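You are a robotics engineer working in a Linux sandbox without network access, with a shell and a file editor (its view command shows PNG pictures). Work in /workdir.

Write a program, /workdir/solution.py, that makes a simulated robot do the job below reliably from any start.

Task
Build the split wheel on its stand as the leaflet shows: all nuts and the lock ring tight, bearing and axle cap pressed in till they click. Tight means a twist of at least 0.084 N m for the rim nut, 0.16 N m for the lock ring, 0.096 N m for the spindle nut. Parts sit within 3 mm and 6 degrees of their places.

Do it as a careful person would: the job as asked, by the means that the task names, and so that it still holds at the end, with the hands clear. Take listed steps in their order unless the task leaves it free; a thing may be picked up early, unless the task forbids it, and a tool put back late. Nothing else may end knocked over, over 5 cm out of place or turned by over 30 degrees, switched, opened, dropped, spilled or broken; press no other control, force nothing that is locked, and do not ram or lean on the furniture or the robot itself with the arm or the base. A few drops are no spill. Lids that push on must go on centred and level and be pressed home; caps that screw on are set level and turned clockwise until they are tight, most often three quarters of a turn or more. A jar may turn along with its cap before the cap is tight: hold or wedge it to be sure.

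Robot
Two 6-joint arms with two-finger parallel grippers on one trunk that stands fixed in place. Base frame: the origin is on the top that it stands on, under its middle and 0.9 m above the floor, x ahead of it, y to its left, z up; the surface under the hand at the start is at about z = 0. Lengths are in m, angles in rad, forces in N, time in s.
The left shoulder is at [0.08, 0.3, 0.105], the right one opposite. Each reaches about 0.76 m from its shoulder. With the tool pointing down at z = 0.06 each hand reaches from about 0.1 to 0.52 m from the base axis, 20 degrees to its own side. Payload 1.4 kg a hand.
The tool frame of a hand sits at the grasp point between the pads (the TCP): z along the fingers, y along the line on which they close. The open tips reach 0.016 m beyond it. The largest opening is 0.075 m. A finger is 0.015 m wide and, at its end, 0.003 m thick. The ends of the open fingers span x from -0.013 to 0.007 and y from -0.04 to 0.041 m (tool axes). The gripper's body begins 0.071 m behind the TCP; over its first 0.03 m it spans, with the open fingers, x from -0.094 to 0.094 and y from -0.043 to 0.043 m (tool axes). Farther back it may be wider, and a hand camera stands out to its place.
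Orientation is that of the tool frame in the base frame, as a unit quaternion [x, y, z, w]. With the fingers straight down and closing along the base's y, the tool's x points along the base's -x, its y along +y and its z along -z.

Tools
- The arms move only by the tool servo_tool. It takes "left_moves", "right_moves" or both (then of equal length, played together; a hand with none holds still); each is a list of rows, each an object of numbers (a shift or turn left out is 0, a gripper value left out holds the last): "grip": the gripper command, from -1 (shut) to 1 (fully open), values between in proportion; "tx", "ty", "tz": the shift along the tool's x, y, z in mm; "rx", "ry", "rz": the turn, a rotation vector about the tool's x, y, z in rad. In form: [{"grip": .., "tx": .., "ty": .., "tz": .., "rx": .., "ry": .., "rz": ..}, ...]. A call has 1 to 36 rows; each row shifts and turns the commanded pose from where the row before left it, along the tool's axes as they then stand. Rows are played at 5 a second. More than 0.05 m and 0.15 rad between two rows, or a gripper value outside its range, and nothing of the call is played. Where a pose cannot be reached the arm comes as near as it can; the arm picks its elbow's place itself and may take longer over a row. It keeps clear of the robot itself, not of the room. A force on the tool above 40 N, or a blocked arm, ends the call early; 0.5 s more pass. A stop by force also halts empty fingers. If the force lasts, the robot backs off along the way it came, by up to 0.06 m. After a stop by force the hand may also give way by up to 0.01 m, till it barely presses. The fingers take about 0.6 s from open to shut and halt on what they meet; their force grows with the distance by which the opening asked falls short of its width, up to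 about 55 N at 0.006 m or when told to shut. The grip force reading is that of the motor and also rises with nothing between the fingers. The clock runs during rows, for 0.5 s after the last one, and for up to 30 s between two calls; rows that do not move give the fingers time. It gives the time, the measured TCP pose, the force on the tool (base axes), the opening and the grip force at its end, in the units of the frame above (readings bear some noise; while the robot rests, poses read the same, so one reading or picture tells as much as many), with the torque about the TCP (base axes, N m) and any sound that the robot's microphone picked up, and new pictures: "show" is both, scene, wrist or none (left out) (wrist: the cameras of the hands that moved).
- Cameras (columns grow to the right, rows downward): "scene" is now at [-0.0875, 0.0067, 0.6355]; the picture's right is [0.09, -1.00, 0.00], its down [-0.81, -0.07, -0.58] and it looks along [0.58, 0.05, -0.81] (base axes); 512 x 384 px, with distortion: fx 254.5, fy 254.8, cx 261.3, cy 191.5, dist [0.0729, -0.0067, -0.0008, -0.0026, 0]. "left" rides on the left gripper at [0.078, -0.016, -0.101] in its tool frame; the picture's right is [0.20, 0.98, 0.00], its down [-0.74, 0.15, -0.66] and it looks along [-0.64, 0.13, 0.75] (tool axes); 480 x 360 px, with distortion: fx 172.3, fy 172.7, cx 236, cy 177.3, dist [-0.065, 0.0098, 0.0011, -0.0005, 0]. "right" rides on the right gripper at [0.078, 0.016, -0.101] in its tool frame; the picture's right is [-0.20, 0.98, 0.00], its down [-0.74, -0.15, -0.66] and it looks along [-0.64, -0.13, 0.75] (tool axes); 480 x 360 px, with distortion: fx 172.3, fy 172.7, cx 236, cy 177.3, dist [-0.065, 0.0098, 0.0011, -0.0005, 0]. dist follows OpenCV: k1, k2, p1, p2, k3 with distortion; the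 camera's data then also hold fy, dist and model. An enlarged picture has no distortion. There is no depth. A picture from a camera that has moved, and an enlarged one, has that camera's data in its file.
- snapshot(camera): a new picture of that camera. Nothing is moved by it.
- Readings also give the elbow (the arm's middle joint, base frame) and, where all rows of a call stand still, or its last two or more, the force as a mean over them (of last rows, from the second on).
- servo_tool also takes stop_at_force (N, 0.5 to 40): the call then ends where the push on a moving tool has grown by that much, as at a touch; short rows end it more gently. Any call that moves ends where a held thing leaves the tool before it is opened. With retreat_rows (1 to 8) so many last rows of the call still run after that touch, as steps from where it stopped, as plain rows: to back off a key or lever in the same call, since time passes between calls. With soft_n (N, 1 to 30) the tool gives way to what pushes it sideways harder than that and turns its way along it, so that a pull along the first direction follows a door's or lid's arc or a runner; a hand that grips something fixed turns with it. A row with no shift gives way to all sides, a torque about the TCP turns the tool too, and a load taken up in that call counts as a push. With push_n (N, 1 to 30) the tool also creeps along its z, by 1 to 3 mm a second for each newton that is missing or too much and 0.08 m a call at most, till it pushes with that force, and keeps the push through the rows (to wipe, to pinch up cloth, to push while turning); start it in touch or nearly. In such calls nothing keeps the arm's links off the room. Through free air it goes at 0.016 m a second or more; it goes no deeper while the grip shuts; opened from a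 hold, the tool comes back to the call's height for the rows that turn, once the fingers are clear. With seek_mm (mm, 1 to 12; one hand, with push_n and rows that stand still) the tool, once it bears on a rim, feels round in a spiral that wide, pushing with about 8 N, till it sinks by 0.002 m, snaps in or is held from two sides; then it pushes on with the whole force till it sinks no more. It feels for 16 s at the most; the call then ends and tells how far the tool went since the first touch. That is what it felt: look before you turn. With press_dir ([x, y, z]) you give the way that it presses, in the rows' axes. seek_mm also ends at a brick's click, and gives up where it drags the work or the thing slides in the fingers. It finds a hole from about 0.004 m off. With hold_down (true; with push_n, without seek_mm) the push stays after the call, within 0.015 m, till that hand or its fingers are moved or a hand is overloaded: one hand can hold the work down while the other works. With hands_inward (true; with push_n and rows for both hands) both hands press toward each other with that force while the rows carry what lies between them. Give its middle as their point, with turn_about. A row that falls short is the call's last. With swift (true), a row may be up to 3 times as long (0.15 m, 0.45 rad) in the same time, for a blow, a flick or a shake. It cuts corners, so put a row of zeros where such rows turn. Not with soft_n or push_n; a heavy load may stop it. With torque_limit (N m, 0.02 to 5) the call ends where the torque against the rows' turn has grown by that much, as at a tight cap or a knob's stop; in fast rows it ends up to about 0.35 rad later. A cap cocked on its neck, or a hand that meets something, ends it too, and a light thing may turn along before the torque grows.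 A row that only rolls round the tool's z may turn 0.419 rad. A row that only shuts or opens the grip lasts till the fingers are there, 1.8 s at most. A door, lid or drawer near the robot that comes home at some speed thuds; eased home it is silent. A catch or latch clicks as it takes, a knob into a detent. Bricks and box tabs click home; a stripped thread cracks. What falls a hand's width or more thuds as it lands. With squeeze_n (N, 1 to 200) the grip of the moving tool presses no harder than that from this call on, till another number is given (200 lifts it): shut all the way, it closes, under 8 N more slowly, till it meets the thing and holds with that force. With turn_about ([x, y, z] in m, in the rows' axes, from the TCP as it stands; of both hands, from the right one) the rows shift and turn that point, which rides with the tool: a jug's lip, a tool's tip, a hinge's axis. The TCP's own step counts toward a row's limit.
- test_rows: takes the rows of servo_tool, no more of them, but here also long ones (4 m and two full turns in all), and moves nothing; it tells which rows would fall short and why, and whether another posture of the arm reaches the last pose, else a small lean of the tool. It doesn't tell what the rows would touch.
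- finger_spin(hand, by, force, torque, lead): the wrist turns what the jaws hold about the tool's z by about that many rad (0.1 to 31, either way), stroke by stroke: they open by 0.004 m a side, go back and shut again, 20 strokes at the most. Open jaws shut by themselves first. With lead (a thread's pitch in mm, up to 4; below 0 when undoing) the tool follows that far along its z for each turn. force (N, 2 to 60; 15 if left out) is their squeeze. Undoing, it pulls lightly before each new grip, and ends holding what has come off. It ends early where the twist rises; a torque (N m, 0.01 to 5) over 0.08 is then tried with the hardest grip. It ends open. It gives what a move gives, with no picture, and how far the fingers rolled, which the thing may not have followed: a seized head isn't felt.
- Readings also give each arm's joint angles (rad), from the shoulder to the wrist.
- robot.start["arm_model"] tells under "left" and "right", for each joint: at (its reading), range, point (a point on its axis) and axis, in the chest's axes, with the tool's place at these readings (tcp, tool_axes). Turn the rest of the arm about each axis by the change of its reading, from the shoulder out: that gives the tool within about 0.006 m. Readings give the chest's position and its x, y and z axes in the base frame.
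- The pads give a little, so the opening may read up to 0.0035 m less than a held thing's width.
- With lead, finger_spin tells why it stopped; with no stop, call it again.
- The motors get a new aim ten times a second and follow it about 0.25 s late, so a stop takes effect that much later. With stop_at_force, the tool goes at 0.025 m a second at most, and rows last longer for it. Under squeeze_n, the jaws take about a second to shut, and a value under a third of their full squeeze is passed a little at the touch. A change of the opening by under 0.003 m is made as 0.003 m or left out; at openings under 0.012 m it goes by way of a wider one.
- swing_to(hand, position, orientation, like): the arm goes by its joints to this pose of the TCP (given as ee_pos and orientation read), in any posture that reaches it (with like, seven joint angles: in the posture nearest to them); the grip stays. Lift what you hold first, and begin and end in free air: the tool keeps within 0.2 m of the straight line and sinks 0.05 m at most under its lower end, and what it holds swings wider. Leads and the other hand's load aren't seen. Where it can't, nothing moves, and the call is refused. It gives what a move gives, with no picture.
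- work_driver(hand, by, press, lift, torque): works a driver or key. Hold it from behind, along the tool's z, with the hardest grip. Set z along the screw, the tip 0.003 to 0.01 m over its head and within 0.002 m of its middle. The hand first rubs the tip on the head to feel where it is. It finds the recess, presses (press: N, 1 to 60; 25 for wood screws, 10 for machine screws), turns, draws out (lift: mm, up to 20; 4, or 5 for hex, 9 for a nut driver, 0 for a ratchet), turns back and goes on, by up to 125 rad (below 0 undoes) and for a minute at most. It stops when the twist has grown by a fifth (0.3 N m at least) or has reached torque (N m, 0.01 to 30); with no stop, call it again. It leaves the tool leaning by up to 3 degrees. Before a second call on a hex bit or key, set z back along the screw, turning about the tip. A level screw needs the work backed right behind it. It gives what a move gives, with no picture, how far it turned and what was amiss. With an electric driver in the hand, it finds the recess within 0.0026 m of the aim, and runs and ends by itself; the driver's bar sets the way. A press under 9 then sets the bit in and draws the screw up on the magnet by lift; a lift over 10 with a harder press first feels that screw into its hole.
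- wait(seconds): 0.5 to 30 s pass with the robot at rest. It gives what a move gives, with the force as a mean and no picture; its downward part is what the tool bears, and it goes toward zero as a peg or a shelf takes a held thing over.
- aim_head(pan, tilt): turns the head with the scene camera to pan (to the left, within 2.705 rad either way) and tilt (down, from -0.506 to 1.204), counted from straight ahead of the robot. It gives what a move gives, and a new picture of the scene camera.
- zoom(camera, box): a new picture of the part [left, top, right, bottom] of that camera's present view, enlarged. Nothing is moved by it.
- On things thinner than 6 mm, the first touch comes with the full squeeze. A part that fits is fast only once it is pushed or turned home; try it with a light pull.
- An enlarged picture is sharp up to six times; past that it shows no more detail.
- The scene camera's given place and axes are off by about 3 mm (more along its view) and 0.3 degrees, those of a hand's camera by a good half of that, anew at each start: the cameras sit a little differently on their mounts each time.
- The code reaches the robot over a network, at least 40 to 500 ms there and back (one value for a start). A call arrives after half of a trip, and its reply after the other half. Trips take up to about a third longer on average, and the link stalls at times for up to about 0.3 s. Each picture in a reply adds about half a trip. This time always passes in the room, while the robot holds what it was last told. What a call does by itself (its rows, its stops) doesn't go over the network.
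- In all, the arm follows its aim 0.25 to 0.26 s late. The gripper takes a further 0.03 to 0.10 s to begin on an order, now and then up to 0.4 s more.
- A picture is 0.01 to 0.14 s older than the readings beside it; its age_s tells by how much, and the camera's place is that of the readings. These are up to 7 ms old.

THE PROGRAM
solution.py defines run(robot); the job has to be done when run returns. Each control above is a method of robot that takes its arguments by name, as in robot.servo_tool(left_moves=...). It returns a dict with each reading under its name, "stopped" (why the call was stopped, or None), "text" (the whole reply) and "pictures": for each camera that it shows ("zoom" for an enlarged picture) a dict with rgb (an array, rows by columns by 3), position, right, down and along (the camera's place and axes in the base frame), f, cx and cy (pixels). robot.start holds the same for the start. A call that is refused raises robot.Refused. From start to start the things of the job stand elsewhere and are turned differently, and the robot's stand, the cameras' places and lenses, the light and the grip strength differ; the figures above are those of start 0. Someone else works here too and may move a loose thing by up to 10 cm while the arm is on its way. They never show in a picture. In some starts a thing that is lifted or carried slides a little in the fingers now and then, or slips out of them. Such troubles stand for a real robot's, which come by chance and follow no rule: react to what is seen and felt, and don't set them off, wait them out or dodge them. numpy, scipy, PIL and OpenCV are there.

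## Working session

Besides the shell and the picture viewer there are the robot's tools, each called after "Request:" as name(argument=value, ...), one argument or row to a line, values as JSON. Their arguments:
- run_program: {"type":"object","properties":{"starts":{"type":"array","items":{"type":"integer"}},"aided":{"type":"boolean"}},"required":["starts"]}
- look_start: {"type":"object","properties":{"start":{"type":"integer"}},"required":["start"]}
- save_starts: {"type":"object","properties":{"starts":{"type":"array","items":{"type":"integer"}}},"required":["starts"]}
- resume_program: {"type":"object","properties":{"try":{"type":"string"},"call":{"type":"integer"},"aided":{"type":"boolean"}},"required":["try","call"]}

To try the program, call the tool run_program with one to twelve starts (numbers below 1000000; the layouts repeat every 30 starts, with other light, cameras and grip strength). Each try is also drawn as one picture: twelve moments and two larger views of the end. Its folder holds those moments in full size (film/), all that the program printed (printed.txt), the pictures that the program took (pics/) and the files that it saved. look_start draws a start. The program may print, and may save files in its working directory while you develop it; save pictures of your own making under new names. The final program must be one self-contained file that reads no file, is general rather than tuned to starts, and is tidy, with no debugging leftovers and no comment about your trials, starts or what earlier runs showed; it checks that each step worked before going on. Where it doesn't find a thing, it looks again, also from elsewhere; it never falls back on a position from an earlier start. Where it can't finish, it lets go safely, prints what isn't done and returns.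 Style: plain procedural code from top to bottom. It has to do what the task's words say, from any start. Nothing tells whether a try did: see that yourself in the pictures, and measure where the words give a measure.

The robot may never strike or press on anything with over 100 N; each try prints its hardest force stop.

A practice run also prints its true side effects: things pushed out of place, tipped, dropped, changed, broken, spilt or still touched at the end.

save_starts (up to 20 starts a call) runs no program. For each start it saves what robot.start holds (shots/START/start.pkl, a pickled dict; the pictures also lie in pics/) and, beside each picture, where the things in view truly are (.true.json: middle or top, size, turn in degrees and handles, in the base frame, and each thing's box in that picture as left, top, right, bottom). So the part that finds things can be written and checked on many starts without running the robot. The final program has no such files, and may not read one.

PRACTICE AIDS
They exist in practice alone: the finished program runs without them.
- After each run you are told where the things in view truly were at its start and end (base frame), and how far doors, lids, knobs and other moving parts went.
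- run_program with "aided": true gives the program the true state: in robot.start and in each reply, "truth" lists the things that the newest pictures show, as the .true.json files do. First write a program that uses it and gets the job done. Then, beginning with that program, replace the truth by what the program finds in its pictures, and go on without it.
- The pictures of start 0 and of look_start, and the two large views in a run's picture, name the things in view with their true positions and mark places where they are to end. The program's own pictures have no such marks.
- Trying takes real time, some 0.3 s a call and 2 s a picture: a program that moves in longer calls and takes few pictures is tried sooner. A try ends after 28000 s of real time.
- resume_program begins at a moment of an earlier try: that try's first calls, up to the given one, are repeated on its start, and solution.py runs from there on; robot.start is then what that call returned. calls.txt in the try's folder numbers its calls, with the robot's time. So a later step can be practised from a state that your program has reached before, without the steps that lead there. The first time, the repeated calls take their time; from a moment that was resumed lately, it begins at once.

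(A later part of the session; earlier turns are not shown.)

View /tmp/m.png

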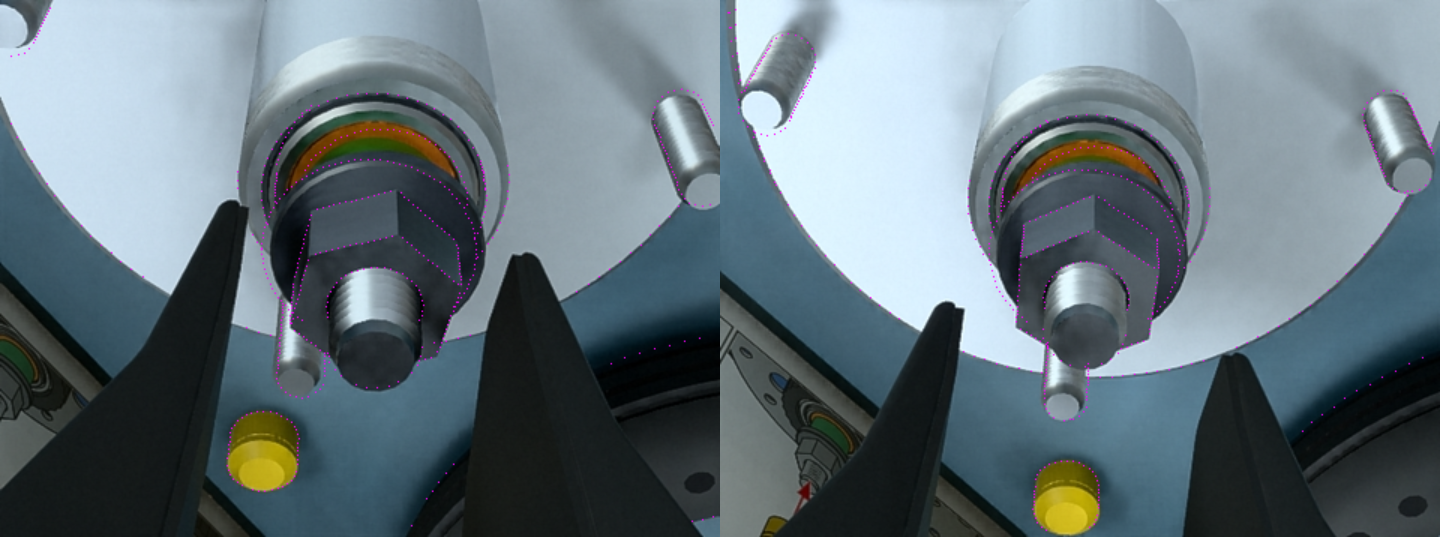

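```bash
cd /workdir && wc -l src/*.py && cat src/a_head.py
```

```text
  359 src/a_head.py
  247 src/b_vision.py
  143 src/c_arm.py
  115 src/d_look.py
  233 src/e_move.py
  244 src/f_survey.py
  190 src/g_plan.py
  203 src/h_work.py
   87 src/i_fasten.py
  133 src/j_main.py
 1954 total
"""Builds the split wheel on its stand, step by step as the leaflet shows.

The scene camera maps the kit. Each hand then calibrates itself against that map with its own
camera, and every grasp and fitting is aimed by matching models of the parts to a close picture.
Units are m and rad, except in the tables, which say what they use. A pose is a 4 x 4 matrix.
"""
from types import SimpleNamespace as Thing

import cv2
import numpy as np
from scipy.ndimage import map_coordinates
from scipy.spatial.transform import Rotation

MM = 0.001
DEG = np.pi / 180
UP = np.array([0.0, 0.0, 1.0])
TIP = 16 * MM
PINCH = np.array([0, 0, 13]) * MM
OPENING = 75 * MM
BOARD_SIZE = np.array([217.6, 778, 9]) * MM
BOARD_COLOUR = np.array([95, 122, 138])
LEAFLET_SIZE = np.array([4, 420, 307]) * MM
LEAFLET_LEAN = 12 * DEG


class Setback(Exception):
    """A step did not work out; the message says how."""


# ---------------------------------------------------------------- the kit and the leaflet's steps

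def ring(inner, outer, height, outer_bevel=0.0, inner_bevel=0.0):
    half = [(inner, inner_bevel), (inner + inner_bevel, 0), (outer - outer_bevel, 0), (outer, outer_bevel)]
    return list(dict.fromkeys(half + [(r, height - z) for r, z in half[::-1]]))


def peg(radius, height, pin):
    return [(0, 0), (radius, 0), (radius, height), (pin, height), (pin, height + 3), (0, height + 3)]


def bolt_circle(radius, count, first):
    angles = (first + np.arange(count) * 360 / count) * DEG
    return [(radius * np.cos(a), radius * np.sin(a)) for a in angles]


STUDS = bolt_circle(50, 4, 45)

# In mm and degrees. profile: the (radius, height) outline that is turned about the part's axis;
# marks: further circles (radius, height, x, y); corners: the radii of the corners of a polygon that
# stands for the outermost wall; period: the turn after which it looks the same; sided: it has an
# upper side; shiny: its walls mirror what it lies on, so only its marks show; peg: what it rests on
# in the kit; colour: as seen beside a board of BOARD_COLOUR.
SHAPES = {
    "hub": dict(profile=[(0, 0), (25, 0), (25, 16.2), (68.8, 16.2), (68.8, 18.3), (61, 18.4), (61, 46),
                         (59.05, 50.4), (17, 50.4), (17, 93.6), (15.8, 95.2), (13.9, 95.2), (13.2, 88),
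                         (9.3, 88), (9.3, 49), (5, 49), (5, 126.2), (4.4, 127.1), (0, 127.1)],
                period=90, sided=True, colour=(208, 217, 209)),
    "tyre": dict(profile=[(61.5, 2), (70, 0), (80, 0.5), (88.4, 4.8), (91.6, 12), (92, 18.5), (91.6, 25),
                          (88.4, 32.2), (80, 36.5), (70, 37), (61.5, 35)], colour=(58, 60, 55)),
    "outer rim": dict(profile=[(17.6, 0), (59, 0), (59, 6), (68.7, 6), (68.7, 9), (23, 9), (23, 19), (17.6, 19)],
                      marks=[(4.55, 9, x, y) for x, y in STUDS], period=90, sided=True, colour=(18, 92, 167)),
    "brake rotor": dict(profile=[(17.6, 0), (54.9, 0), (54.9, 2.7), (23.7, 2.7), (23.7, 9), (17.6, 9)],
                        sided=True, peg="rotor peg", colour=(174, 182, 174)),
    "disc spacer": dict(profile=ring(17.6, 22.5, 8.1, 0.6, 0.6), colour=(212, 91, 82)),
    "axle spacer": dict(profile=ring(5.3, 9, 10, 0.4, 0.8), colour=(13, 95, 47)),
    "spacer tube": dict(profile=ring(5.7, 8, 38, 0.4, 0.6), colour=(95, 65, 16)),
    "axle cap": dict(profile=[(0, 0), (8, 0), (8.5, 0.5), (8.5, 10.9), (5.5, 14.1), (0, 14.1)],
                     sided=True, colour=(211, 178, 38)),
    "rim nut": dict(profile=ring(4.3, 6.5, 10), corners=[7.5] * 6, period=60, colour=(100, 100, 20)),
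    "hub bearing": dict(profile=ring(5.2, 13, 8, 0.8, 0.5), marks=[(10.6, 8, 0, 0), (6.9, 8, 0, 0)],
                        colour=(185, 137, 93)),
    "lock ring": dict(profile=[(18.6, 0), (22.8, 0), (22.8, 9), (17.2, 9), (17.2, 1.8)],
                      corners=[24, 22.8] * 30, period=12, colour=(32, 38, 46)),
    "spindle nut": dict(profile=ring(5.3, 8.5, 9), corners=[9.8] * 6, period=60, colour=(190, 200, 193)),
    "wide washer": dict(profile=ring(5.3, 12.5, 3, 0.4, 0.8), marks=[(12.5, 2.6, 0, 0), (5.3, 2.3, 0, 0)],
                        shiny=True, peg="wide peg", colour=(154, 162, 160)),
    "rim washer": dict(profile=ring(4.3, 8.5, 2.1, 0.5, 0.5), marks=[(8.5, 1.6, 0, 0), (4.3, 1.6, 0, 0)],
                       shiny=True, peg="washer peg", colour=(144, 149, 144)),
    "stud": dict(profile=[(0, 0), (3.9, 0), (3.9, 21.6), (3, 22.9), (0, 22.9)]),
    "rotor peg": dict(profile=peg(24, 10, 17), colour=(180, 182, 165)),
    "wide peg": dict(profile=peg(8, 9, 4.7), colour=(180, 182, 165)),
    "washer peg": dict(profile=peg(5.8, 9, 3.7), colour=(180, 182, 165)),
}

# Heights in mm over the hub's foot. seat: the part's foot on the finished wheel; gates: where the foot enters
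# something tight on its way down; rest: how far over its seat the part lies till it is screwed or pressed home;
# drop: how far over its seat it is let go, where the fingers can't follow it; studs: one goes on each stud;
# pitch and twist (N m): its thread and how hard it is tightened; press: the fingers' opening for pressing it.
STEPS = [
    dict(kind="tyre", seat=18.4, gates=[50.4], drop=13),
    dict(kind="outer rim", seat=50, gates=[95.2, 73.3]),
    dict(kind="rim washer", seat=59, gates=[73.3], drop=3.5, studs=True),
    dict(kind="rim nut", seat=61, gates=[73.3], rest=4.5, studs=True, pitch=1.25, twist=0.3),
    dict(kind="disc spacer", seat=69, gates=[95.2]),
    dict(kind="brake rotor", seat=77, gates=[95.2]),
    dict(kind="lock ring", seat=86, gates=[95.2], rest=3.6, pitch=1, twist=0.5),
    dict(kind="spacer tube", seat=49.5, gates=[127], drop=18),
    dict(kind="hub bearing", seat=88, gates=[127], rest=2, drop=6, press=16),
    dict(kind="axle spacer", seat=96, gates=[127]),
    dict(kind="wide washer", seat=106, gates=[127]),
    dict(kind="spindle nut", seat=109, gates=[127], rest=4.5, pitch=1.25, twist=0.35),
    dict(kind="axle cap", seat=118, gates=[127], rest=2, press=0),
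]

# In mm. tips: how far over the part's foot the fingertips grip; across: its width there;
# aside: the grip's distance from the part's axis; squeeze (N): a limit for what a hard grip might spoil.
GRASPS = {
    "tyre": dict(tips=20, across=30.5, aside=76.7),
    "outer rim": dict(tips=10, across=46),
    "rim washer": dict(tips=-2.5, across=17),
    "rim nut": dict(tips=1.5, across=13),
    "disc spacer": dict(tips=1.2, across=44.6),
    "brake rotor": dict(tips=3.7, across=47.4),
    "lock ring": dict(tips=1.5, across=47.5),
    "spacer tube": dict(tips=29, across=15.8),
    "hub bearing": dict(tips=2, across=25.6),
    "axle spacer": dict(tips=2, across=17.8),
    "wide washer": dict(tips=-2.5, across=25),
    "spindle nut": dict(tips=1.5, across=17),
    "axle cap": dict(tips=2.5, across=17, squeeze=30),
}


# ---------------------------------------------------------------- poses

def pose(position=(0, 0, 0), turn=(0, 0, 0)):
    """A pose from a position and a rotation vector."""
    T = np.eye(4)
    T[:3, :3] = Rotation.from_rotvec(turn).as_matrix()
    T[:3, 3] = position
    return T


def nudged(T, step):
    """T shifted by step[:3] and turned about its own origin by step[3:], both in the outer axes."""
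    out = pose(T[:3, 3] + step[:3], step[3:])
    out[:3, :3] = out[:3, :3] @ T[:3, :3]
    return out


def difference(A, B):
    """The step that nudges B into A."""
    turn = Rotation.from_matrix(A[..., :3, :3] @ np.swapaxes(B[..., :3, :3], -1, -2)).as_rotvec()
    return np.concatenate([A[..., :3, 3] - B[..., :3, 3], turn], -1)


def about_z(angle):
    return pose(turn=(0, 0, angle))


def raised(T, height):
    return pose(height * UP) @ T


def inverse(T):
    return np.linalg.inv(T)


def carried(T, points):
    return points @ np.swapaxes(T[..., :3, :3], -1, -2) + T[..., None, :3, 3]


def length(v):
    return np.linalg.norm(v, axis=-1)


def unit(v):
    return v / (length(v)[..., None] + 1e-12)


def heading(T):
    """The turn about the vertical, read from the y axis, which stays level in parts and in the tool."""
    return np.arctan2(-T[0, 1], T[1, 1])


def lean(T):
    return np.arccos(np.clip(T[2, 2], -1, 1))


def wrapped(angle, period=2 * np.pi):
    return (angle + period / 2) % period - period / 2


def spread(xy=0.0, z=0.0, tilt=0.0, yaw=0.0):
    """The covariance of a pose from its uncertainties in mm and degrees."""
    return np.diag(np.array([xy * MM, xy * MM, z * MM, tilt * DEG, tilt * DEG, yaw * DEG]) ** 2)


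def grid_of(xs, ys):
    return np.stack(np.meshgrid(xs, ys, [0.0]), -1).reshape(-1, 3)


# ---------------------------------------------------------------- models of the parts and the fingers

def profile_of(kind):
    return np.array(SHAPES[kind]["profile"], float) * MM


def radius_of(kind):
    return profile_of(kind)[:, 0].max()


def height_of(kind):
    return profile_of(kind)[:, 1].max()


def period_of(kind):
    return SHAPES[kind].get("period", 0) * DEG


def flipped(kind, T):
    return T @ pose(height_of(kind) * UP, (0, np.pi, 0))


def doubt_of(part, xy, z, tilt, yaw):
    """As spread, without a turn that would not show."""
    return spread(xy, z, tilt, yaw * (period_of(part.kind) > 0 or lean(part.pose) > 30 * DEG))


def section_of(kind):
    """The signed distance to the profile, on a grid of 0.25 mm that begins 20 mm under the foot."""
    shape = SHAPES[kind]
    if "section" not in shape:
        corners = np.array(shape["profile"], float) + [0, 20]
        filled = np.zeros((corners.max(0)[::-1] * 4 + 80).astype(int), np.uint8)
        cv2.fillPoly(filled, [np.rint(corners * 4).astype(np.int32)], 1)
        outside, inside = (cv2.distanceTransform(m, cv2.DIST_L2, 5) for m in (1 - filled, filled))
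        shape["section"] = (outside - np.maximum(inside - 1, 0)) * MM / 4
    return shape["section"]


def distance_to(kind, points):
    """How far points in the part's own frame lie outside it."""
    section = section_of(kind)
    cells = np.rint(np.stack([points[..., 2] * 4000 + 80, length(points[..., :2]) * 4000], -1))
    inside = np.clip(cells, 0, np.array(section.shape) - 1).astype(int)
    return section[inside[..., 0], inside[..., 1]] + np.abs(cells - inside).max(-1) / 4000


def surface_points(kind):
    count = int(np.clip(radius_of(kind) / MM * 0.8, 12, 60))
    return np.array([(x, y, z) for r, z in profile_of(kind) for x, y in bolt_circle(r, count, 0)])


def body_points(kind, count):
    """Points spread through the part's material."""
    rng = np.random.default_rng(0)
    points = rng.uniform((-1, -1, 0), (1, 1, 1), (200 * count, 3)) * ([radius_of(kind)] * 2 + [height_of(kind)])
    return points[distance_to(kind, points) < -0.4 * MM][:count]


def box_about(T, radius, height):
    return carried(T, np.array([(x, y, z) for x, y in bolt_circle(radius, 8, 0) for z in (0, height)]))


def solids_of(parts):
    """The (kind, pose) pairs that make up the parts."""
    return [(part.kind, part.pose) for part in parts] + [
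        ("stud", part.pose @ pose(np.array([x, y, 50.4]) * MM)) for part in parts if part.kind == "hub" for x, y in STUDS]


def outline(kind, eye, spacing):
    """Points and tangents of the edges and silhouettes that face the eye, all in the part's frame."""
    shape, profile = SHAPES[kind], profile_of(kind)
    sides = np.roll(profile, -1, 0) - profile
    normals = unit(np.c_[sides[:, 1], -sides[:, 0]])
    points, tangents = [], []

    def add_circle(radius, centre, faces=None):
        angles = np.linspace(0, 2 * np.pi, int(np.clip(2 * np.pi * radius / spacing, 16, 160)), endpoint=False)
        out = np.c_[np.cos(angles), np.sin(angles), 0 * angles]
        on = out * radius + centre
        keep = np.ones(len(on), bool)
        if faces is not None:
            a, b = (((eye - on) * (out * n[0] + UP * n[1])).sum(1) > 0 for n in faces)
            keep = (a != b) | (a & b & (faces[0] @ faces[1] < 0.5))
        points.append(on[keep])
        tangents.append(np.cross(UP, out)[keep])

    def add_line(a, b):
        count = int(np.clip(length(b - a) / spacing, 2, 20))
        points.append(np.linspace(a, b, count + 2)[1:-1])
        tangents.append(np.tile(unit(b - a), (count, 1)))

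    for i, (r, z) in enumerate([] if "shiny" in shape else profile):
        before, after = normals[i - 1], normals[i]
        if r == 0 or before[0] * after[1] <= before[1] * after[0]:
            continue
        if "corners" in shape and r == profile[:, 0].max():
            radii = np.array(shape["corners"]) * MM
            corners = np.c_[radii[:, None] * bolt_circle(1, len(radii), 0), np.full(len(radii), z)]
            ends = np.roll(corners, -1, 0)
            facing = ((eye - corners) * np.cross(ends - corners, UP)).sum(1) > 0
            for k in range(len(radii)):
                if facing[k] or (eye[2] - z) * (2 * (z > 0) - 1) > 0:
                    add_line(corners[k], ends[k])
                if z == 0 and facing[k] != facing[k - 1] and radii[k] == radii.max():
                    add_line(corners[k], corners[k] + UP * sides[i, 1])
            continue
        add_circle(r, UP * z, (before, after))
        if after[0] > 0.9999 and sides[i, 1] > 3 * MM and length(eye[:2]) > r:
            for side in (1, -1):
                angle = np.arctan2(eye[1], eye[0]) + side * np.arccos(r / length(eye[:2]))
                foot = np.array([r * np.cos(angle), r * np.sin(angle), z])
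                add_line(foot, foot + UP * sides[i, 1])
    for r, z, x, y in shape.get("marks", []):
        add_circle(r * MM, np.array([x, y, z]) * MM)
    return np.vstack(points), np.vstack(tangents)


def finger_back(z):
    """The tool x of a finger's sloping edge at the tool z."""
    return np.interp(z, np.array([-60, -40, -20, 0, 16]) * MM, np.array([-94, -62, -41, -20, -5]) * MM)


def finger_thickness(z):
    return np.interp(z, np.array([-60, -20, 16]) * MM, np.array([27, 10, 3]) * MM)


def finger_ends(width):
    return np.array([(x * MM, side * (width / 2 + 1.5 * MM), TIP) for x in (7, -5) for side in (1, -1)])


def hand_points(width):
    """Points on the fingers and the palm, in the tool frame."""
    points = [(x, y, -64 * MM) for x in np.arange(-94, 15, 9) * MM for y in np.arange(-45, 46, 9) * MM]
    for z in np.array([16, 12, 8, 3, -3, -10, -18, -26, -34, -42, -51, -60]) * MM:
        for x in np.linspace(finger_back(z), 7 * MM, int((7 * MM - finger_back(z)) / (7 * MM)) + 2):
            points += [(x, side * (width / 2 + t), z) for side in (1, -1) for t in (0, finger_thickness(z))]
    return np.array(points)


def in_fingers(points, width):
    """Which points of the tool frame lie in the fingers or the gripper's body, with a little to spare."""
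    x, y, z = points[..., 0], np.abs(points[..., 1]) - width / 2, points[..., 2]
    return ((z < TIP + MM) & (x < 8 * MM) & (x > finger_back(z) - MM)
            & ((y > -0.5 * MM) | (z < -58 * MM)) & (y < finger_thickness(z) + 1.5 * MM))


def hidden(points, viewer, solids):
    """Which points the solids or the viewer's fingers hide from its camera."""
    eye = (viewer.pose @ viewer.mount)[:3, 3]
    rays, reach = unit(eye - points), length(eye - points)
    out = np.zeros(len(points), bool)
    if viewer.width is not None:
        steps = np.arange(70, 160, 1.5) * MM
        along = carried(inverse(viewer.pose), eye - steps[:, None] * rays[:, None])
        out = (in_fingers(along, viewer.width) & (steps < reach[:, None] + MM)).any(1)
    for kind, T in solids:
        size = np.hypot(radius_of(kind), height_of(kind) / 2)
        start, way = carried(inverse(T), points), rays @ T[:3, :3]
        to_middle = UP * height_of(kind) / 2 - start
        nearest = np.clip((to_middle * way).sum(1), 0, reach)
        near = ~out & (length(to_middle - nearest[:, None] * way) < size)
        if near.any():
            steps = np.cumsum(np.minimum(0.3 * 1.15 ** np.arange(100), 2.5)) * MM
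            lengths = np.maximum(nearest[near] - size, 0)[:, None] + steps[steps < 2 * size]
            out[near] = (distance_to(kind, start[near, None] + lengths[..., None] * way[near, None]) < -0.2 * MM).any(1)
    return out
```

```bash
cd /workdir && cat src/c_arm.py src/d_look.py
```

```text
# ---------------------------------------------------------------- the arm and its calibration

JOINTS = [0, 1, 3, 4, 5, 6]


def ask(world, control, **arguments):
    """Calls a control of the robot, and counts the clicks that it hears."""
    try:
        reply = getattr(world.robot, control)(**arguments)
    except world.robot.Refused as refusal:
        raise Setback(f"the robot refused: {refusal}") from refusal
    heard = reply["text"].partition("heard")[2]
    world.clicks += "snap" in heard or "click" in heard
    return reply


def turned_about(point, turns, shifts=0.0):
    """The motions of turning about a point by rows of rotation vectors, and then shifting."""
    T = np.tile(np.eye(4), (len(turns), 1, 1))
    T[:, :3, :3] = Rotation.from_rotvec(np.array(turns)).as_matrix()
    T[:, :3, 3] = point - T[:, :3, :3] @ point + shifts
    return T


def links(arm, q, errors=None):
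    """For rows of joint angles: the motion of each link from the model's posture, and the tool's pose.

    The errors hold a small step for each joint and the tool, and how far three joints sag under their lever.
    """
    q = np.atleast_2d(q)
    T, chain = np.eye(4), []
    if errors is not None:
        errors = np.broadcast_to(errors, (len(q), 45))
        ideal, q = links(arm, q)[0], q.copy()
        wrist = carried(ideal[4], arm.points[5:])[:, 0]
        for k in (1, 2, 3):
            lever = wrist - carried(ideal[k], arm.points[k:k + 1])[:, 0]
            q[:, k] += errors[:, 41 + k] * (length(lever[:, :2]) - 0.25 * (k < 3)) / 0.25
    for k, point in enumerate([*arm.points, arm.home[:3, 3]]):
        if errors is not None:
            T = T @ turned_about(point, errors[:, 6 * k + 3:6 * k + 6], errors[:, 6 * k:6 * k + 3])
        if k < 6:
            T = T @ turned_about(point, (q[:, k, None] - arm.rest[k]) * arm.axes[k])
            chain.append(T)
    return chain, T @ arm.home


def joint_steps(arm, chain, tool, steps):
    """The turns of the joints that nudge the tool by the steps, for rows of postures."""
    axes = np.stack([T[:, :3, :3] @ axis for T, axis in zip(chain, arm.axes)], 1)
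    points = np.stack([carried(T, point[None])[:, 0] for T, point in zip(chain, arm.points)], 1)
    J = np.concatenate([np.cross(axes, tool[:, None, :3, 3] - points), axes], 2)
    return np.linalg.solve(J @ np.swapaxes(J, 1, 2) + 1e-5 * np.eye(6), J @ steps[..., None])[..., 0]


def joints_for(arm, targets):
    """Joint readings that truly bring the tool to each target, and how far they stay from their limits."""
    targets = np.reshape(targets, (-1, 4, 4))
    wrist = carried(targets, carried(inverse(arm.home), arm.points[5:]))[:, 0] - arm.points[0]
    bearing = np.arctan2(wrist[:, 1], wrist[:, 0])
    q = np.tile([0, 0.6, 1.2, 1.2, np.pi / 2, 0], (len(targets), 1))
    q[:, 0] = bearing * np.sign(arm.axes[0, 2])
    q[:, 5] = wrapped(np.arctan2(-targets[:, 0, 1], targets[:, 1, 1]) - bearing) * np.sign(arm.axes[5, 2])
    for _ in range(9):
        chain, tool = links(arm, q, arm.errors)
        miss = difference(targets, tool)
        if np.abs(miss).max() < 2e-5:
            break
        step = joint_steps(arm, chain, tool, miss)
        q += step / np.maximum(1, np.abs(step).max(1, keepdims=True) / 0.4)
    room = np.minimum(q - arm.limits[:, 0], arm.limits[:, 1] - q).min(1)
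    return q, np.where(np.abs(miss).max(1) < 0.5 * MM, room, -1.0)


def note_readings(arm, reply):
    arm.reading = pose(reply[arm.name + "_ee_pos"], Rotation.from_quat(reply[arm.name + "_orientation"]).as_rotvec())
    arm.q = np.array(reply[arm.name + "_joint angles"])[JOINTS]
    arm.width = reply[arm.name + "_grip_width"]
    arm.force, arm.twist = np.array(reply[arm.name + "_wrist_force"]), reply[arm.name + "_torque"][2]


def make_arm(start, name):
    """An arm's model and state.

    aim: the commanded pose; lead: by how much the joints' commands must lead them; errors and doubt: the
    calibration and its covariance; play: what the last look showed beyond it; grip: the held part's pose
    in the tool frame; anchor: the same when the part last moved in the fingers.
    """
    model, chest = start["arm_model"][name], pose(start["chest position"])
    chest[:3, :3] = np.array(start["chest axes"]).T
    home = pose(model["tcp"], Rotation.from_matrix(np.array(model["tool_axes"]).T).as_rotvec())
    arm = Thing(name=name, home=chest @ home, rest=np.array(model["at"])[JOINTS],
                limits=np.array(model["range"])[JOINTS], lens=start["pictures"][name],
                axes=unit(np.array(model["axis"])[JOINTS] @ chest[:3, :3].T),
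                points=carried(chest, np.array(model["point"])[JOINTS]),
                parked=False, calibrated=False, mount_known=False, gain=1.0,
                errors=np.zeros(45), play=np.zeros(6), lead=np.zeros(6), held=None, grip=None, anchor=None)
    note_readings(arm, start)
    arm.aim, arm.mount = arm.reading, inverse(arm.reading) @ camera_pose(arm.lens)
    arm.doubt = np.zeros((45, 45))
    for k in range(7):
        block = spread(7, 5, 0.7, 0.7) if k == 0 else spread(1, 1, 0.25, 0.25)
        if k < 6:
            block[3:, 3:] += np.outer(arm.axes[k], arm.axes[k]) * (1.8 * DEG) ** 2
        arm.doubt[6 * k:6 * k + 6, 6 * k:6 * k + 6] = block
    arm.doubt[42:, 42:] = np.eye(3) * (0.6 * DEG) ** 2
    arm.first_doubt = arm.doubt
    return arm


def modelled_tool(arm):
    return links(arm, arm.q, arm.errors)[1][0] @ inverse(links(arm, arm.q)[1][0]) @ arm.reading


def tool_pose(arm):
    """Where the tool truly is."""
    return nudged(modelled_tool(arm), arm.play)


def held_pose(arm):
    return tool_pose(arm) @ arm.grip


def error_effects(arm, q):
    tools = links(arm, np.tile(q, (46, 1)), arm.errors + 1e-5 * np.eye(46, 45))[1]
    return difference(tools[:45], tools[45]).T / 1e-5


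def tool_doubt(arm, q, slack=0.0):
    """The covariance of the modelled tool pose in a posture, with a share of the first doubt added."""
    effects = error_effects(arm, q)
    return effects @ (arm.doubt + slack * arm.first_doubt) @ effects.T + spread(0.6, 0.5, 0.15, 0.15)


def learn_tool(arm, seen, slack):
    """Takes in a fit of the tool that began from modelled_tool and tool_doubt with that slack."""
    arm.doubt = arm.doubt + slack * arm.first_doubt
    gain = arm.doubt @ error_effects(arm, arm.q).T @ np.linalg.inv(seen.doubt)
    arm.errors = arm.errors + gain @ difference(seen.pose, seen.expected)
    arm.doubt = arm.doubt - gain @ (seen.doubt - seen.left) @ gain.T
    arm.play = difference(seen.pose, modelled_tool(arm))


# ---------------------------------------------------------------- looking with a hand's camera

def standing(world):
    """The parts whose places are known and that no hand holds."""
    return [part for part in world.parts if part.state not in ("lost", "held")]


def take_picture(world, arm, points, least):
    camera = modelled_tool(arm) @ arm.mount
    reply = ask(world, "zoom", camera=arm.name, box=zoom_box(arm.lens, camera, points, least))
    return view_of(reply["pictures"]["zoom"], camera)


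def match_view(world, arm, view, part, doubt, slack):
    """Fits the tool, the parts around and, within its doubt, one wanted part to a view. Changes nothing."""
    tool = viewer_at(modelled_tool(arm), tool_doubt(arm, arm.q, slack), arm)
    view.pose = tool.pose @ tool.mount
    fits = [fit_of(p.kind, p.pose, p.doubt) for p in standing(world)
            if p is not part and length(project(view, p.pose[None, :3, 3])[0] - view.centre) < 2.5 * view.f]
    fits += [fit_of(part.kind, part.pose, doubt, free=True)] if part else []
    lay_on(view, tool, fits, [])
    count = sum(fit.count for fit in fits)
    return Thing(tool=tool, fits=fits, slack=slack, count=count,
                 match=sum(fit.match * fit.count for fit in fits) / max(count, 1))


def grip_doubt(arm, slide, aside, tilt):
    """The covariance of the held part's pose: it slides down and swivels about the pinch more than aside."""
    tool, kind = tool_pose(arm), arm.held.kind
    closing, lever = tool[:3, 1], held_pose(arm)[:3, 3] - carried(tool, PINCH[None])[0]
    level = unit(np.cross(closing, UP))
    shifts = [UP * slide * MM, closing * 0.3 * MM, level * (aside * MM + 0.02 * max(radius_of(kind) - 14 * MM, 0))]
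    turns = [closing * tilt * DEG, level * tilt * DEG / 3, UP * tilt * DEG * (period_of(kind) > 0)]
    ways = np.array([np.r_[shift, 0, 0, 0] for shift in shifts] + [np.r_[np.cross(turn, lever), turn] for turn in turns])
    return ways.T @ ways


def follow_grip(world, arm, view):
    """Finds how the held part now lies in the fingers, and returns that fit.

    One camera hardly tells its distance, so a larger move is believed only where it matches clearly better.
    """
    tool, best = viewer_at(tool_pose(arm), spread(), arm), None
    tool.load = []
    for freedom in ((0.7, 0, 1.2), (3, 0, 5), (3, 3, 10)):
        fit = fit_of(arm.held.kind, held_pose(arm), grip_doubt(arm, *freedom), free=True)
        fit.expected, fit.moved = (fit.pose, True) if best else (tool.pose @ arm.anchor, False)
        lay_on(view, tool, [fit], standing(world))
        if best is None or fit.match > best.match + 0.12:
            best = fit
        if best.match > 0.75:
            break
    if best.count > 15 and best.match > 0.4:
        arm.grip = inverse(tool.pose) @ best.pose
        arm.anchor = arm.grip if best.moved else arm.anchor
    return best


def look(world, arm, part=None, doubt=None, about=None, least=100):
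    """Looks at a part, at the held part and about further points, and takes in what matched.

    Returns the view, which tells whether the hand found its bearings in it and whether the part was seen.
    """
    margin = 12 * MM + 2 * np.sqrt(np.trace(tool_doubt(arm, arm.q)[:2, :2]))
    points = [] if about is None else [about]
    if part:
        points.append(box_about(part.pose, radius_of(part.kind) + margin, height_of(part.kind)))
    if arm.held:
        points.append(box_about(held_pose(arm), radius_of(arm.held.kind) + 4 * MM, height_of(arm.held.kind)))
    view = take_picture(world, arm, np.vstack(points), least)
    found = match_view(world, arm, view, part, doubt, 0.0002)
    if found.count > 150 and found.match < 0.5:
        wider = match_view(world, arm, view, part, doubt, 0.15)
        found = wider if wider.match > max(found.match + 0.15, 0.55) else found
    view.placed = found.count > 30 and found.match > 0.45
    if view.placed:
        learn_tool(arm, found.tool, found.slack)
    view.seen = bool(part) and found.fits[-1].count > 15 and found.fits[-1].match > 0.52
    if view.seen:
        part.pose = pose(tool_pose(arm)[:3, 3] - found.tool.pose[:3, 3]) @ found.fits[-1].pose
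    if arm.held:
        follow_grip(world, arm, view)
    view.viewer, view.gain = viewer_at(tool_pose(arm), spread(), arm), arm.gain
    view.pose = view.viewer.pose @ arm.mount
    return view


def fingertip_pixel(view, tip, root):
    """The end of the dark finger that points from root to about tip, in pixels."""
    light = view.rgb.max(2)
    pixels = np.stack(np.indices(light.shape)[::-1], -1)
    near = length(pixels - tip) < 1.5 * length(tip - root)
    dark = near & (light <= np.percentile(light[near], [3, 60]).mean())
    labels = cv2.connectedComponents(dark.astype(np.uint8))[1]
    finger = pixels[labels == np.argmax(np.bincount(labels[dark]))]
    ahead = finger @ unit(tip - root)
    return finger[ahead > ahead.max() - 3].mean(0)


def calibrate_mount(world, arm):
    """Finds where the hand's camera truly sits, from its view of the two fingertips. Returns whether it could."""
    tips, roots = (np.array([(7 * MM, side * (arm.width / 2 + out), z) for side in (1, -1)])
                   for out, z in ((1.3 * MM, TIP), (2.5 * MM, 2 * MM)))
    view = take_picture(world, arm, carried(modelled_tool(arm), np.vstack([tips * 1.3, roots * [1, 1.3, -5]])), 100)
    view.pose = arm.mount
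    pixels = np.array([fingertip_pixel(view, *pair) for pair in zip(project(view, tips), project(view, roots))])
    rays = np.c_[(pixels - view.centre) / view.f, [1, 1]] @ arm.mount[:3, :3].T
    depths = np.linalg.lstsq(rays.T * [1, -1], tips[0] - tips[1], rcond=None)[0]
    eyes = tips - depths[:, None] * rays
    if length(eyes[0] - eyes[1]) > 1.2 * MM or length(eyes.mean(0) - arm.mount[:3, 3]) > 8 * MM:
        return False
    arm.mount = pose(eyes.mean(0) - arm.mount[:3, 3]) @ arm.mount
    return True
```

```bash
cd /workdir && cat src/e_move.py
```

```text
# ---------------------------------------------------------------- keeping clear of things

def arm_balls(arm, chain, tool):
    """Centres and radii of balls that hold the camera, the wrist and the forearm."""
    stalk = np.linspace(arm.mount[:3, 3], np.array([-20, 0, -115]) * MM, 7)
    wrist = np.array([(-44, 0, z) for z in (-100, -130, -160, -185)]) * MM
    centres = [carried(tool, np.vstack([stalk, wrist])), carried(chain[3], arm.points[4:5]),
               carried(chain[2], np.linspace(arm.points[2], arm.points[3], 5))]
    return np.concatenate(centres, 1), np.array([17] + [9] * 6 + [33] * 4 + [46] * 6) * MM


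def box_distance(box, points):
    beyond = np.abs(carried(inverse(box.pose), points)) - box.size / 2
    return length(np.maximum(beyond, 0)) + np.minimum(beyond.max(-1), 0)


def part_distance(parts, points, radii=0.0):
    """For each row of points, the distance of the nearest to any of the parts, up to 30 mm."""
    radii = np.broadcast_to(radii, points.shape[:2])
    gaps = np.full(points.shape[:2], 30 * MM)
    for kind, T in solids_of(parts):
        reach = radius_of(kind) + height_of(kind) * np.sin(lean(T)) + 30 * MM + radii
        near = (np.abs(points[..., 0] - T[0, 3]) < reach) & (np.abs(points[..., 1] - T[1, 3]) < reach)
        gaps[near] = np.minimum(gaps[near], distance_to(kind, carried(inverse(T), points[near])) - radii[near])
    return gaps.min(1)


def floor_under(world, points):
    """The height at each point's x and y of the table, the board or what is fixed or fitted on it."""
    board = world.board
    over_board = (np.abs(carried(inverse(board.pose), points)[..., :2]) < board.size[:2] / 2).all(-1)
    floor = over_board * board.size[2]
    for kind, T in solids_of([part for part in world.parts if part.state in ("fixed", "placed")]):
        solid = section_of(kind) <= 0
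        tops = np.where(solid.any(0), (len(solid) - 81 - np.argmax(solid[::-1], 0)) / 4000 + T[2, 3], 0)
        floor = np.maximum(floor, tops[np.minimum(length(points[..., :2] - T[:2, 3]) * 4000, len(tops) - 1).astype(int)])
    return floor


def load_of(arm):
    return carried(arm.grip, surface_points(arm.held.kind)) if arm.held else np.zeros((0, 3))


def clearance(world, arm, q, width, ignore=(), loaded=False):
    """How far the arm, if loaded with what it holds, stays from everything, for rows of joint angles."""
    chain, tool = links(arm, q, arm.errors)
    hand = np.vstack([hand_points(width)] + [load_of(arm)] * loaded)
    balls, radii = arm_balls(arm, chain, tool)
    points, radii = np.concatenate([carried(tool, hand), balls], 1), np.r_[np.zeros(len(hand)), radii]
    table, trunk = points[..., 2], length(points[..., :2]) - 80 * MM
    fixed = np.minimum.reduce([table, trunk] + [box_distance(box, points) for box in world.boxes]) - radii
    parts = [part for part in standing(world) if all(part is not other for other in ignore)]
    return np.minimum(fixed.min(1), part_distance(parts, points, radii))


# ---------------------------------------------------------------- moving

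def rows_through(start, aims, swift):
    """The poses that lead through the aims in steps that one row may make."""
    poses = [start]
    for aim in aims:
        before, step = poses[-1], difference(aim, poses[-1])
        count = int(max(length(step[:3]) / 0.048, length(step[3:]) / 0.145) / (3 if swift else 1)) + 1
        poses += [nudged(before, step * k / count) for k in range(1, count + 1)]
    return poses[1:]


def play(world, arm, aims, opening=None, **options):
    """Commands the poses, a row each. Returns why that ended early, or None."""
    aims, arm.parked = rows_through(arm.aim, aims, options.get("swift")), False
    for first in range(0, len(aims), 36):
        batch, rows = aims[first:first + 36], []
        for before, after in zip([arm.aim] + batch, batch):
            step = difference(inverse(before) @ after, np.eye(4)) / [MM, MM, MM, 1, 1, 1]
            rows.append(dict(zip(("tx", "ty", "tz", "rx", "ry", "rz"), step.tolist())))
        if opening is not None:
            rows[0]["grip"] = float(np.clip(2 * opening / OPENING - 1, -1, 1))
        reply = ask(world, "servo_tool", **{arm.name + "_moves": rows}, **options)
        note_readings(arm, reply)
        stop = reply["stopped"] or ("the pose was out of reach" if "out of reach" in reply["text"] else None)
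        arm.aim, arm.lead = (arm.reading, np.zeros(6)) if stop else (batch[-1], arm.lead)
        if arm.held and ("left the tool" in str(stop) or arm.width < 5 * MM):
            arm.held.pose, arm.held.state = held_pose(arm), "lost"
            arm.held = None
            raise Setback("it slipped out of the fingers")
        if stop:
            return stop
    return None


def follow(world, arm, aims, opening=None):
    """As play, for a way on which nothing should stop the arm."""
    stop = play(world, arm, aims, opening)
    if stop:
        raise Setback(stop)


def within_reach(arm, T, margin=0.05):
    """Joint angles for the pose, leaned outward about the fingertips as far as the wrist needs; or None."""
    across, tips = unit(np.cross(T[:3, 3] - arm.points[0], UP)), carried(T, TIP * UP[None])[0]
    leans = np.r_[0:4:0.4, 4:50:4] * DEG
    q, room = joints_for(arm, turned_about(tips, leans[:, None] * across) @ T)
    return q[np.argmax(room > margin)] if (room > margin).any() else None


def joints_to(arm, target):
    """The joint angles that bring the tool to a true pose near the present one."""
    q = within_reach(arm, nudged(target, -arm.play), 0.015)
    if q is None:
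        raise Setback("the pose is out of reach")
    return q


def aims_for(arm, q):
    return list(links(arm, np.clip(q + arm.lead, arm.limits[:, 0] + 0.005, arm.limits[:, 1] - 0.005))[1])


def eased(start, end, pace):
    """Poses along a straight line, at most pace apart and ever closer toward the end."""
    step = difference(end, start)
    whole = max(length(step[:3]), length(step[3:]) * pace / 0.1, 0.1 * MM)
    left = np.r_[0, np.cumsum(np.minimum(0.7 * MM * 2.0 ** np.arange(200), pace))]
    return [nudged(start, step * (1 - rest / whole)) for rest in left[left < whole][::-1]]


def move(world, arm, target, pace=8 * MM, opening=None, run_up=False):
    """Takes the tool along a straight line to a true pose, at so much a row.

    A run-up first backs every joint off the same way, so that friction and play end the same each time.
    """
    q, aims = joints_to(arm, target), [arm.aim]
    if run_up:
        back = joint_steps(arm, *links(arm, q), np.r_[9 * MM * UP, 0, 0, 0][None])[0]
        back[[0, 4, 5]] = 0.9 * DEG
        aims += eased(arm.aim, aims_for(arm, q + back)[0], pace)
    follow(world, arm, aims[1:] + eased(aims[-1], aims_for(arm, q)[0], pace), opening)


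def trim(arm):
    """Notes how far the command must lead the joints; for use in free air.

    An empty hand keeps close to its command, so there a large gap means that a stop has changed the command.
    """
    gap = difference(arm.aim, arm.reading)
    if not arm.held and (length(gap[:3]) > 9 * MM or length(gap[3:]) > 2.5 * DEG):
        arm.aim, gap = arm.reading, np.zeros(6)
    arm.lead = joint_steps(arm, *links(arm, arm.q), gap[None])[0]


def withdraw(world, arm):
    """Lifts the hand straight up till it and its load are clear of everything."""
    targets = [raised(tool_pose(arm), height) for height in np.arange(16, 130, 8) * MM]
    reached = [(T, q) for T in targets if (q := within_reach(arm, T, 0.03)) is not None]
    if reached:
        gaps = clearance(world, arm, np.array([q for _, q in reached]), arm.width, loaded=True)
        move(world, arm, reached[np.argmax(np.minimum(gaps, 12 * MM))][0])


def lengths_along(arm, q):
    """The distance covered up to each row of joint angles, with 0.1 rad of turning counted as 25 mm."""
    tools = links(arm, q)[1]
    steps = difference(tools[1:], tools[:-1])
    return np.r_[0, np.cumsum(np.maximum(length(steps[:, :3]), 0.25 * length(steps[:, 3:])))]


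def resampled(q, lengths, at):
    return np.stack([np.interp(at, lengths, column) for column in q.T], 1)


def way_up(arm, T, height):
    """Joint angles half way up from a pose to a height, and at that height ever nearer to the shoulder."""
    rise, inward = max(height - T[2, 3], 0) * UP, unit((arm.points[0] - T[:3, 3]) * [1, 1, 0])
    return [within_reach(arm, pose(share * rise + pull * inward) @ T)
            for share, pull in ((0.5, 0), (1, 0), (1, 0.05), (1, 0.1))]


def find_route(world, arm, target, width):
    """The shortest of some arches to the target that keeps well clear, else the clearest; or None.

    A route is given as rows of joint angles and the distance up to each. Longer ones pass over
    any loose part, wherever it may have been put meanwhile.
    """
    here, end = tool_pose(arm), within_reach(arm, target, 0.03)
    if end is None:
        return None
    routes = []
    for height in np.arange(0.085 if length((target - here)[:2, 3]) > 0.03 else 0.035, 0.28, 0.025):
        up, down = way_up(arm, here, height), way_up(arm, target, height)
        for k in range(1, 4):
            stops = [arm.q, up[0], up[k], down[k], down[0], end]
            if all(q is not None for q in stops):
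                q = np.vstack([np.linspace(a, b, 12) for a, b in zip(stops, stops[1:])])
                routes.append((q, lengths_along(arm, q)))
    first, last = clearance(world, arm, np.array([arm.q, end]), width, loaded=True)
    best, least = None, -np.inf
    for q, lengths in sorted(routes, key=lambda route: route[1][-1]):
        at = np.linspace(0, lengths[-1], int(lengths[-1] / (12 * MM)) + 2)
        needed = np.minimum.reduce([first + 0.25 * at - 2 * MM, last + 0.25 * at[::-1] - 2 * MM,
                                    np.full(len(at), (16 if arm.calibrated else 28) * MM)])
        gaps = clearance(world, arm, resampled(q, lengths, at), width, loaded=True)
        spare = (gaps - needed).min()
        if spare > 0:
            return q, lengths
        if spare > least + MM and gaps.min() > min(first, last, 6 * MM) - 2 * MM:
            best, least = (q, lengths), spare
    return best


def travel(world, arm, target, opening=None):
    """Takes the tool through free air to a true pose."""
    route = find_route(world, arm, target, max(arm.width, opening or 0))
    if route is None:
        raise Setback("there is no free way for the arm")
    q, lengths = route
    count = int(np.pi / 2 * lengths[-1] / ((24 if arm.held else 32) * MM)) + 2
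    at = lengths[-1] * (1 - np.cos(np.linspace(0, np.pi, count + 1)[1:])) / 2
    arm.play, arm.lead = np.zeros(6), arm.lead * bool(arm.held)
    follow(world, arm, aims_for(arm, resampled(q, lengths, at)), opening)


def pointing_down(position, yaw, pitch):
    """A tool pose. With a pitch the fingers point away from the camera's side."""
    return pose(position, yaw * UP) @ pose(turn=(0, np.pi - pitch, 0))


def park(world, arm):
    """Takes the hand out to its own side, away from the kit and out of the scene camera's view of it."""
    if not arm.parked:
        side = np.sign(arm.points[0, 1])
        travel(world, arm, pointing_down((0.17, 0.47 * side, 0.17), side, 0.15), OPENING)
        arm.parked = True
```

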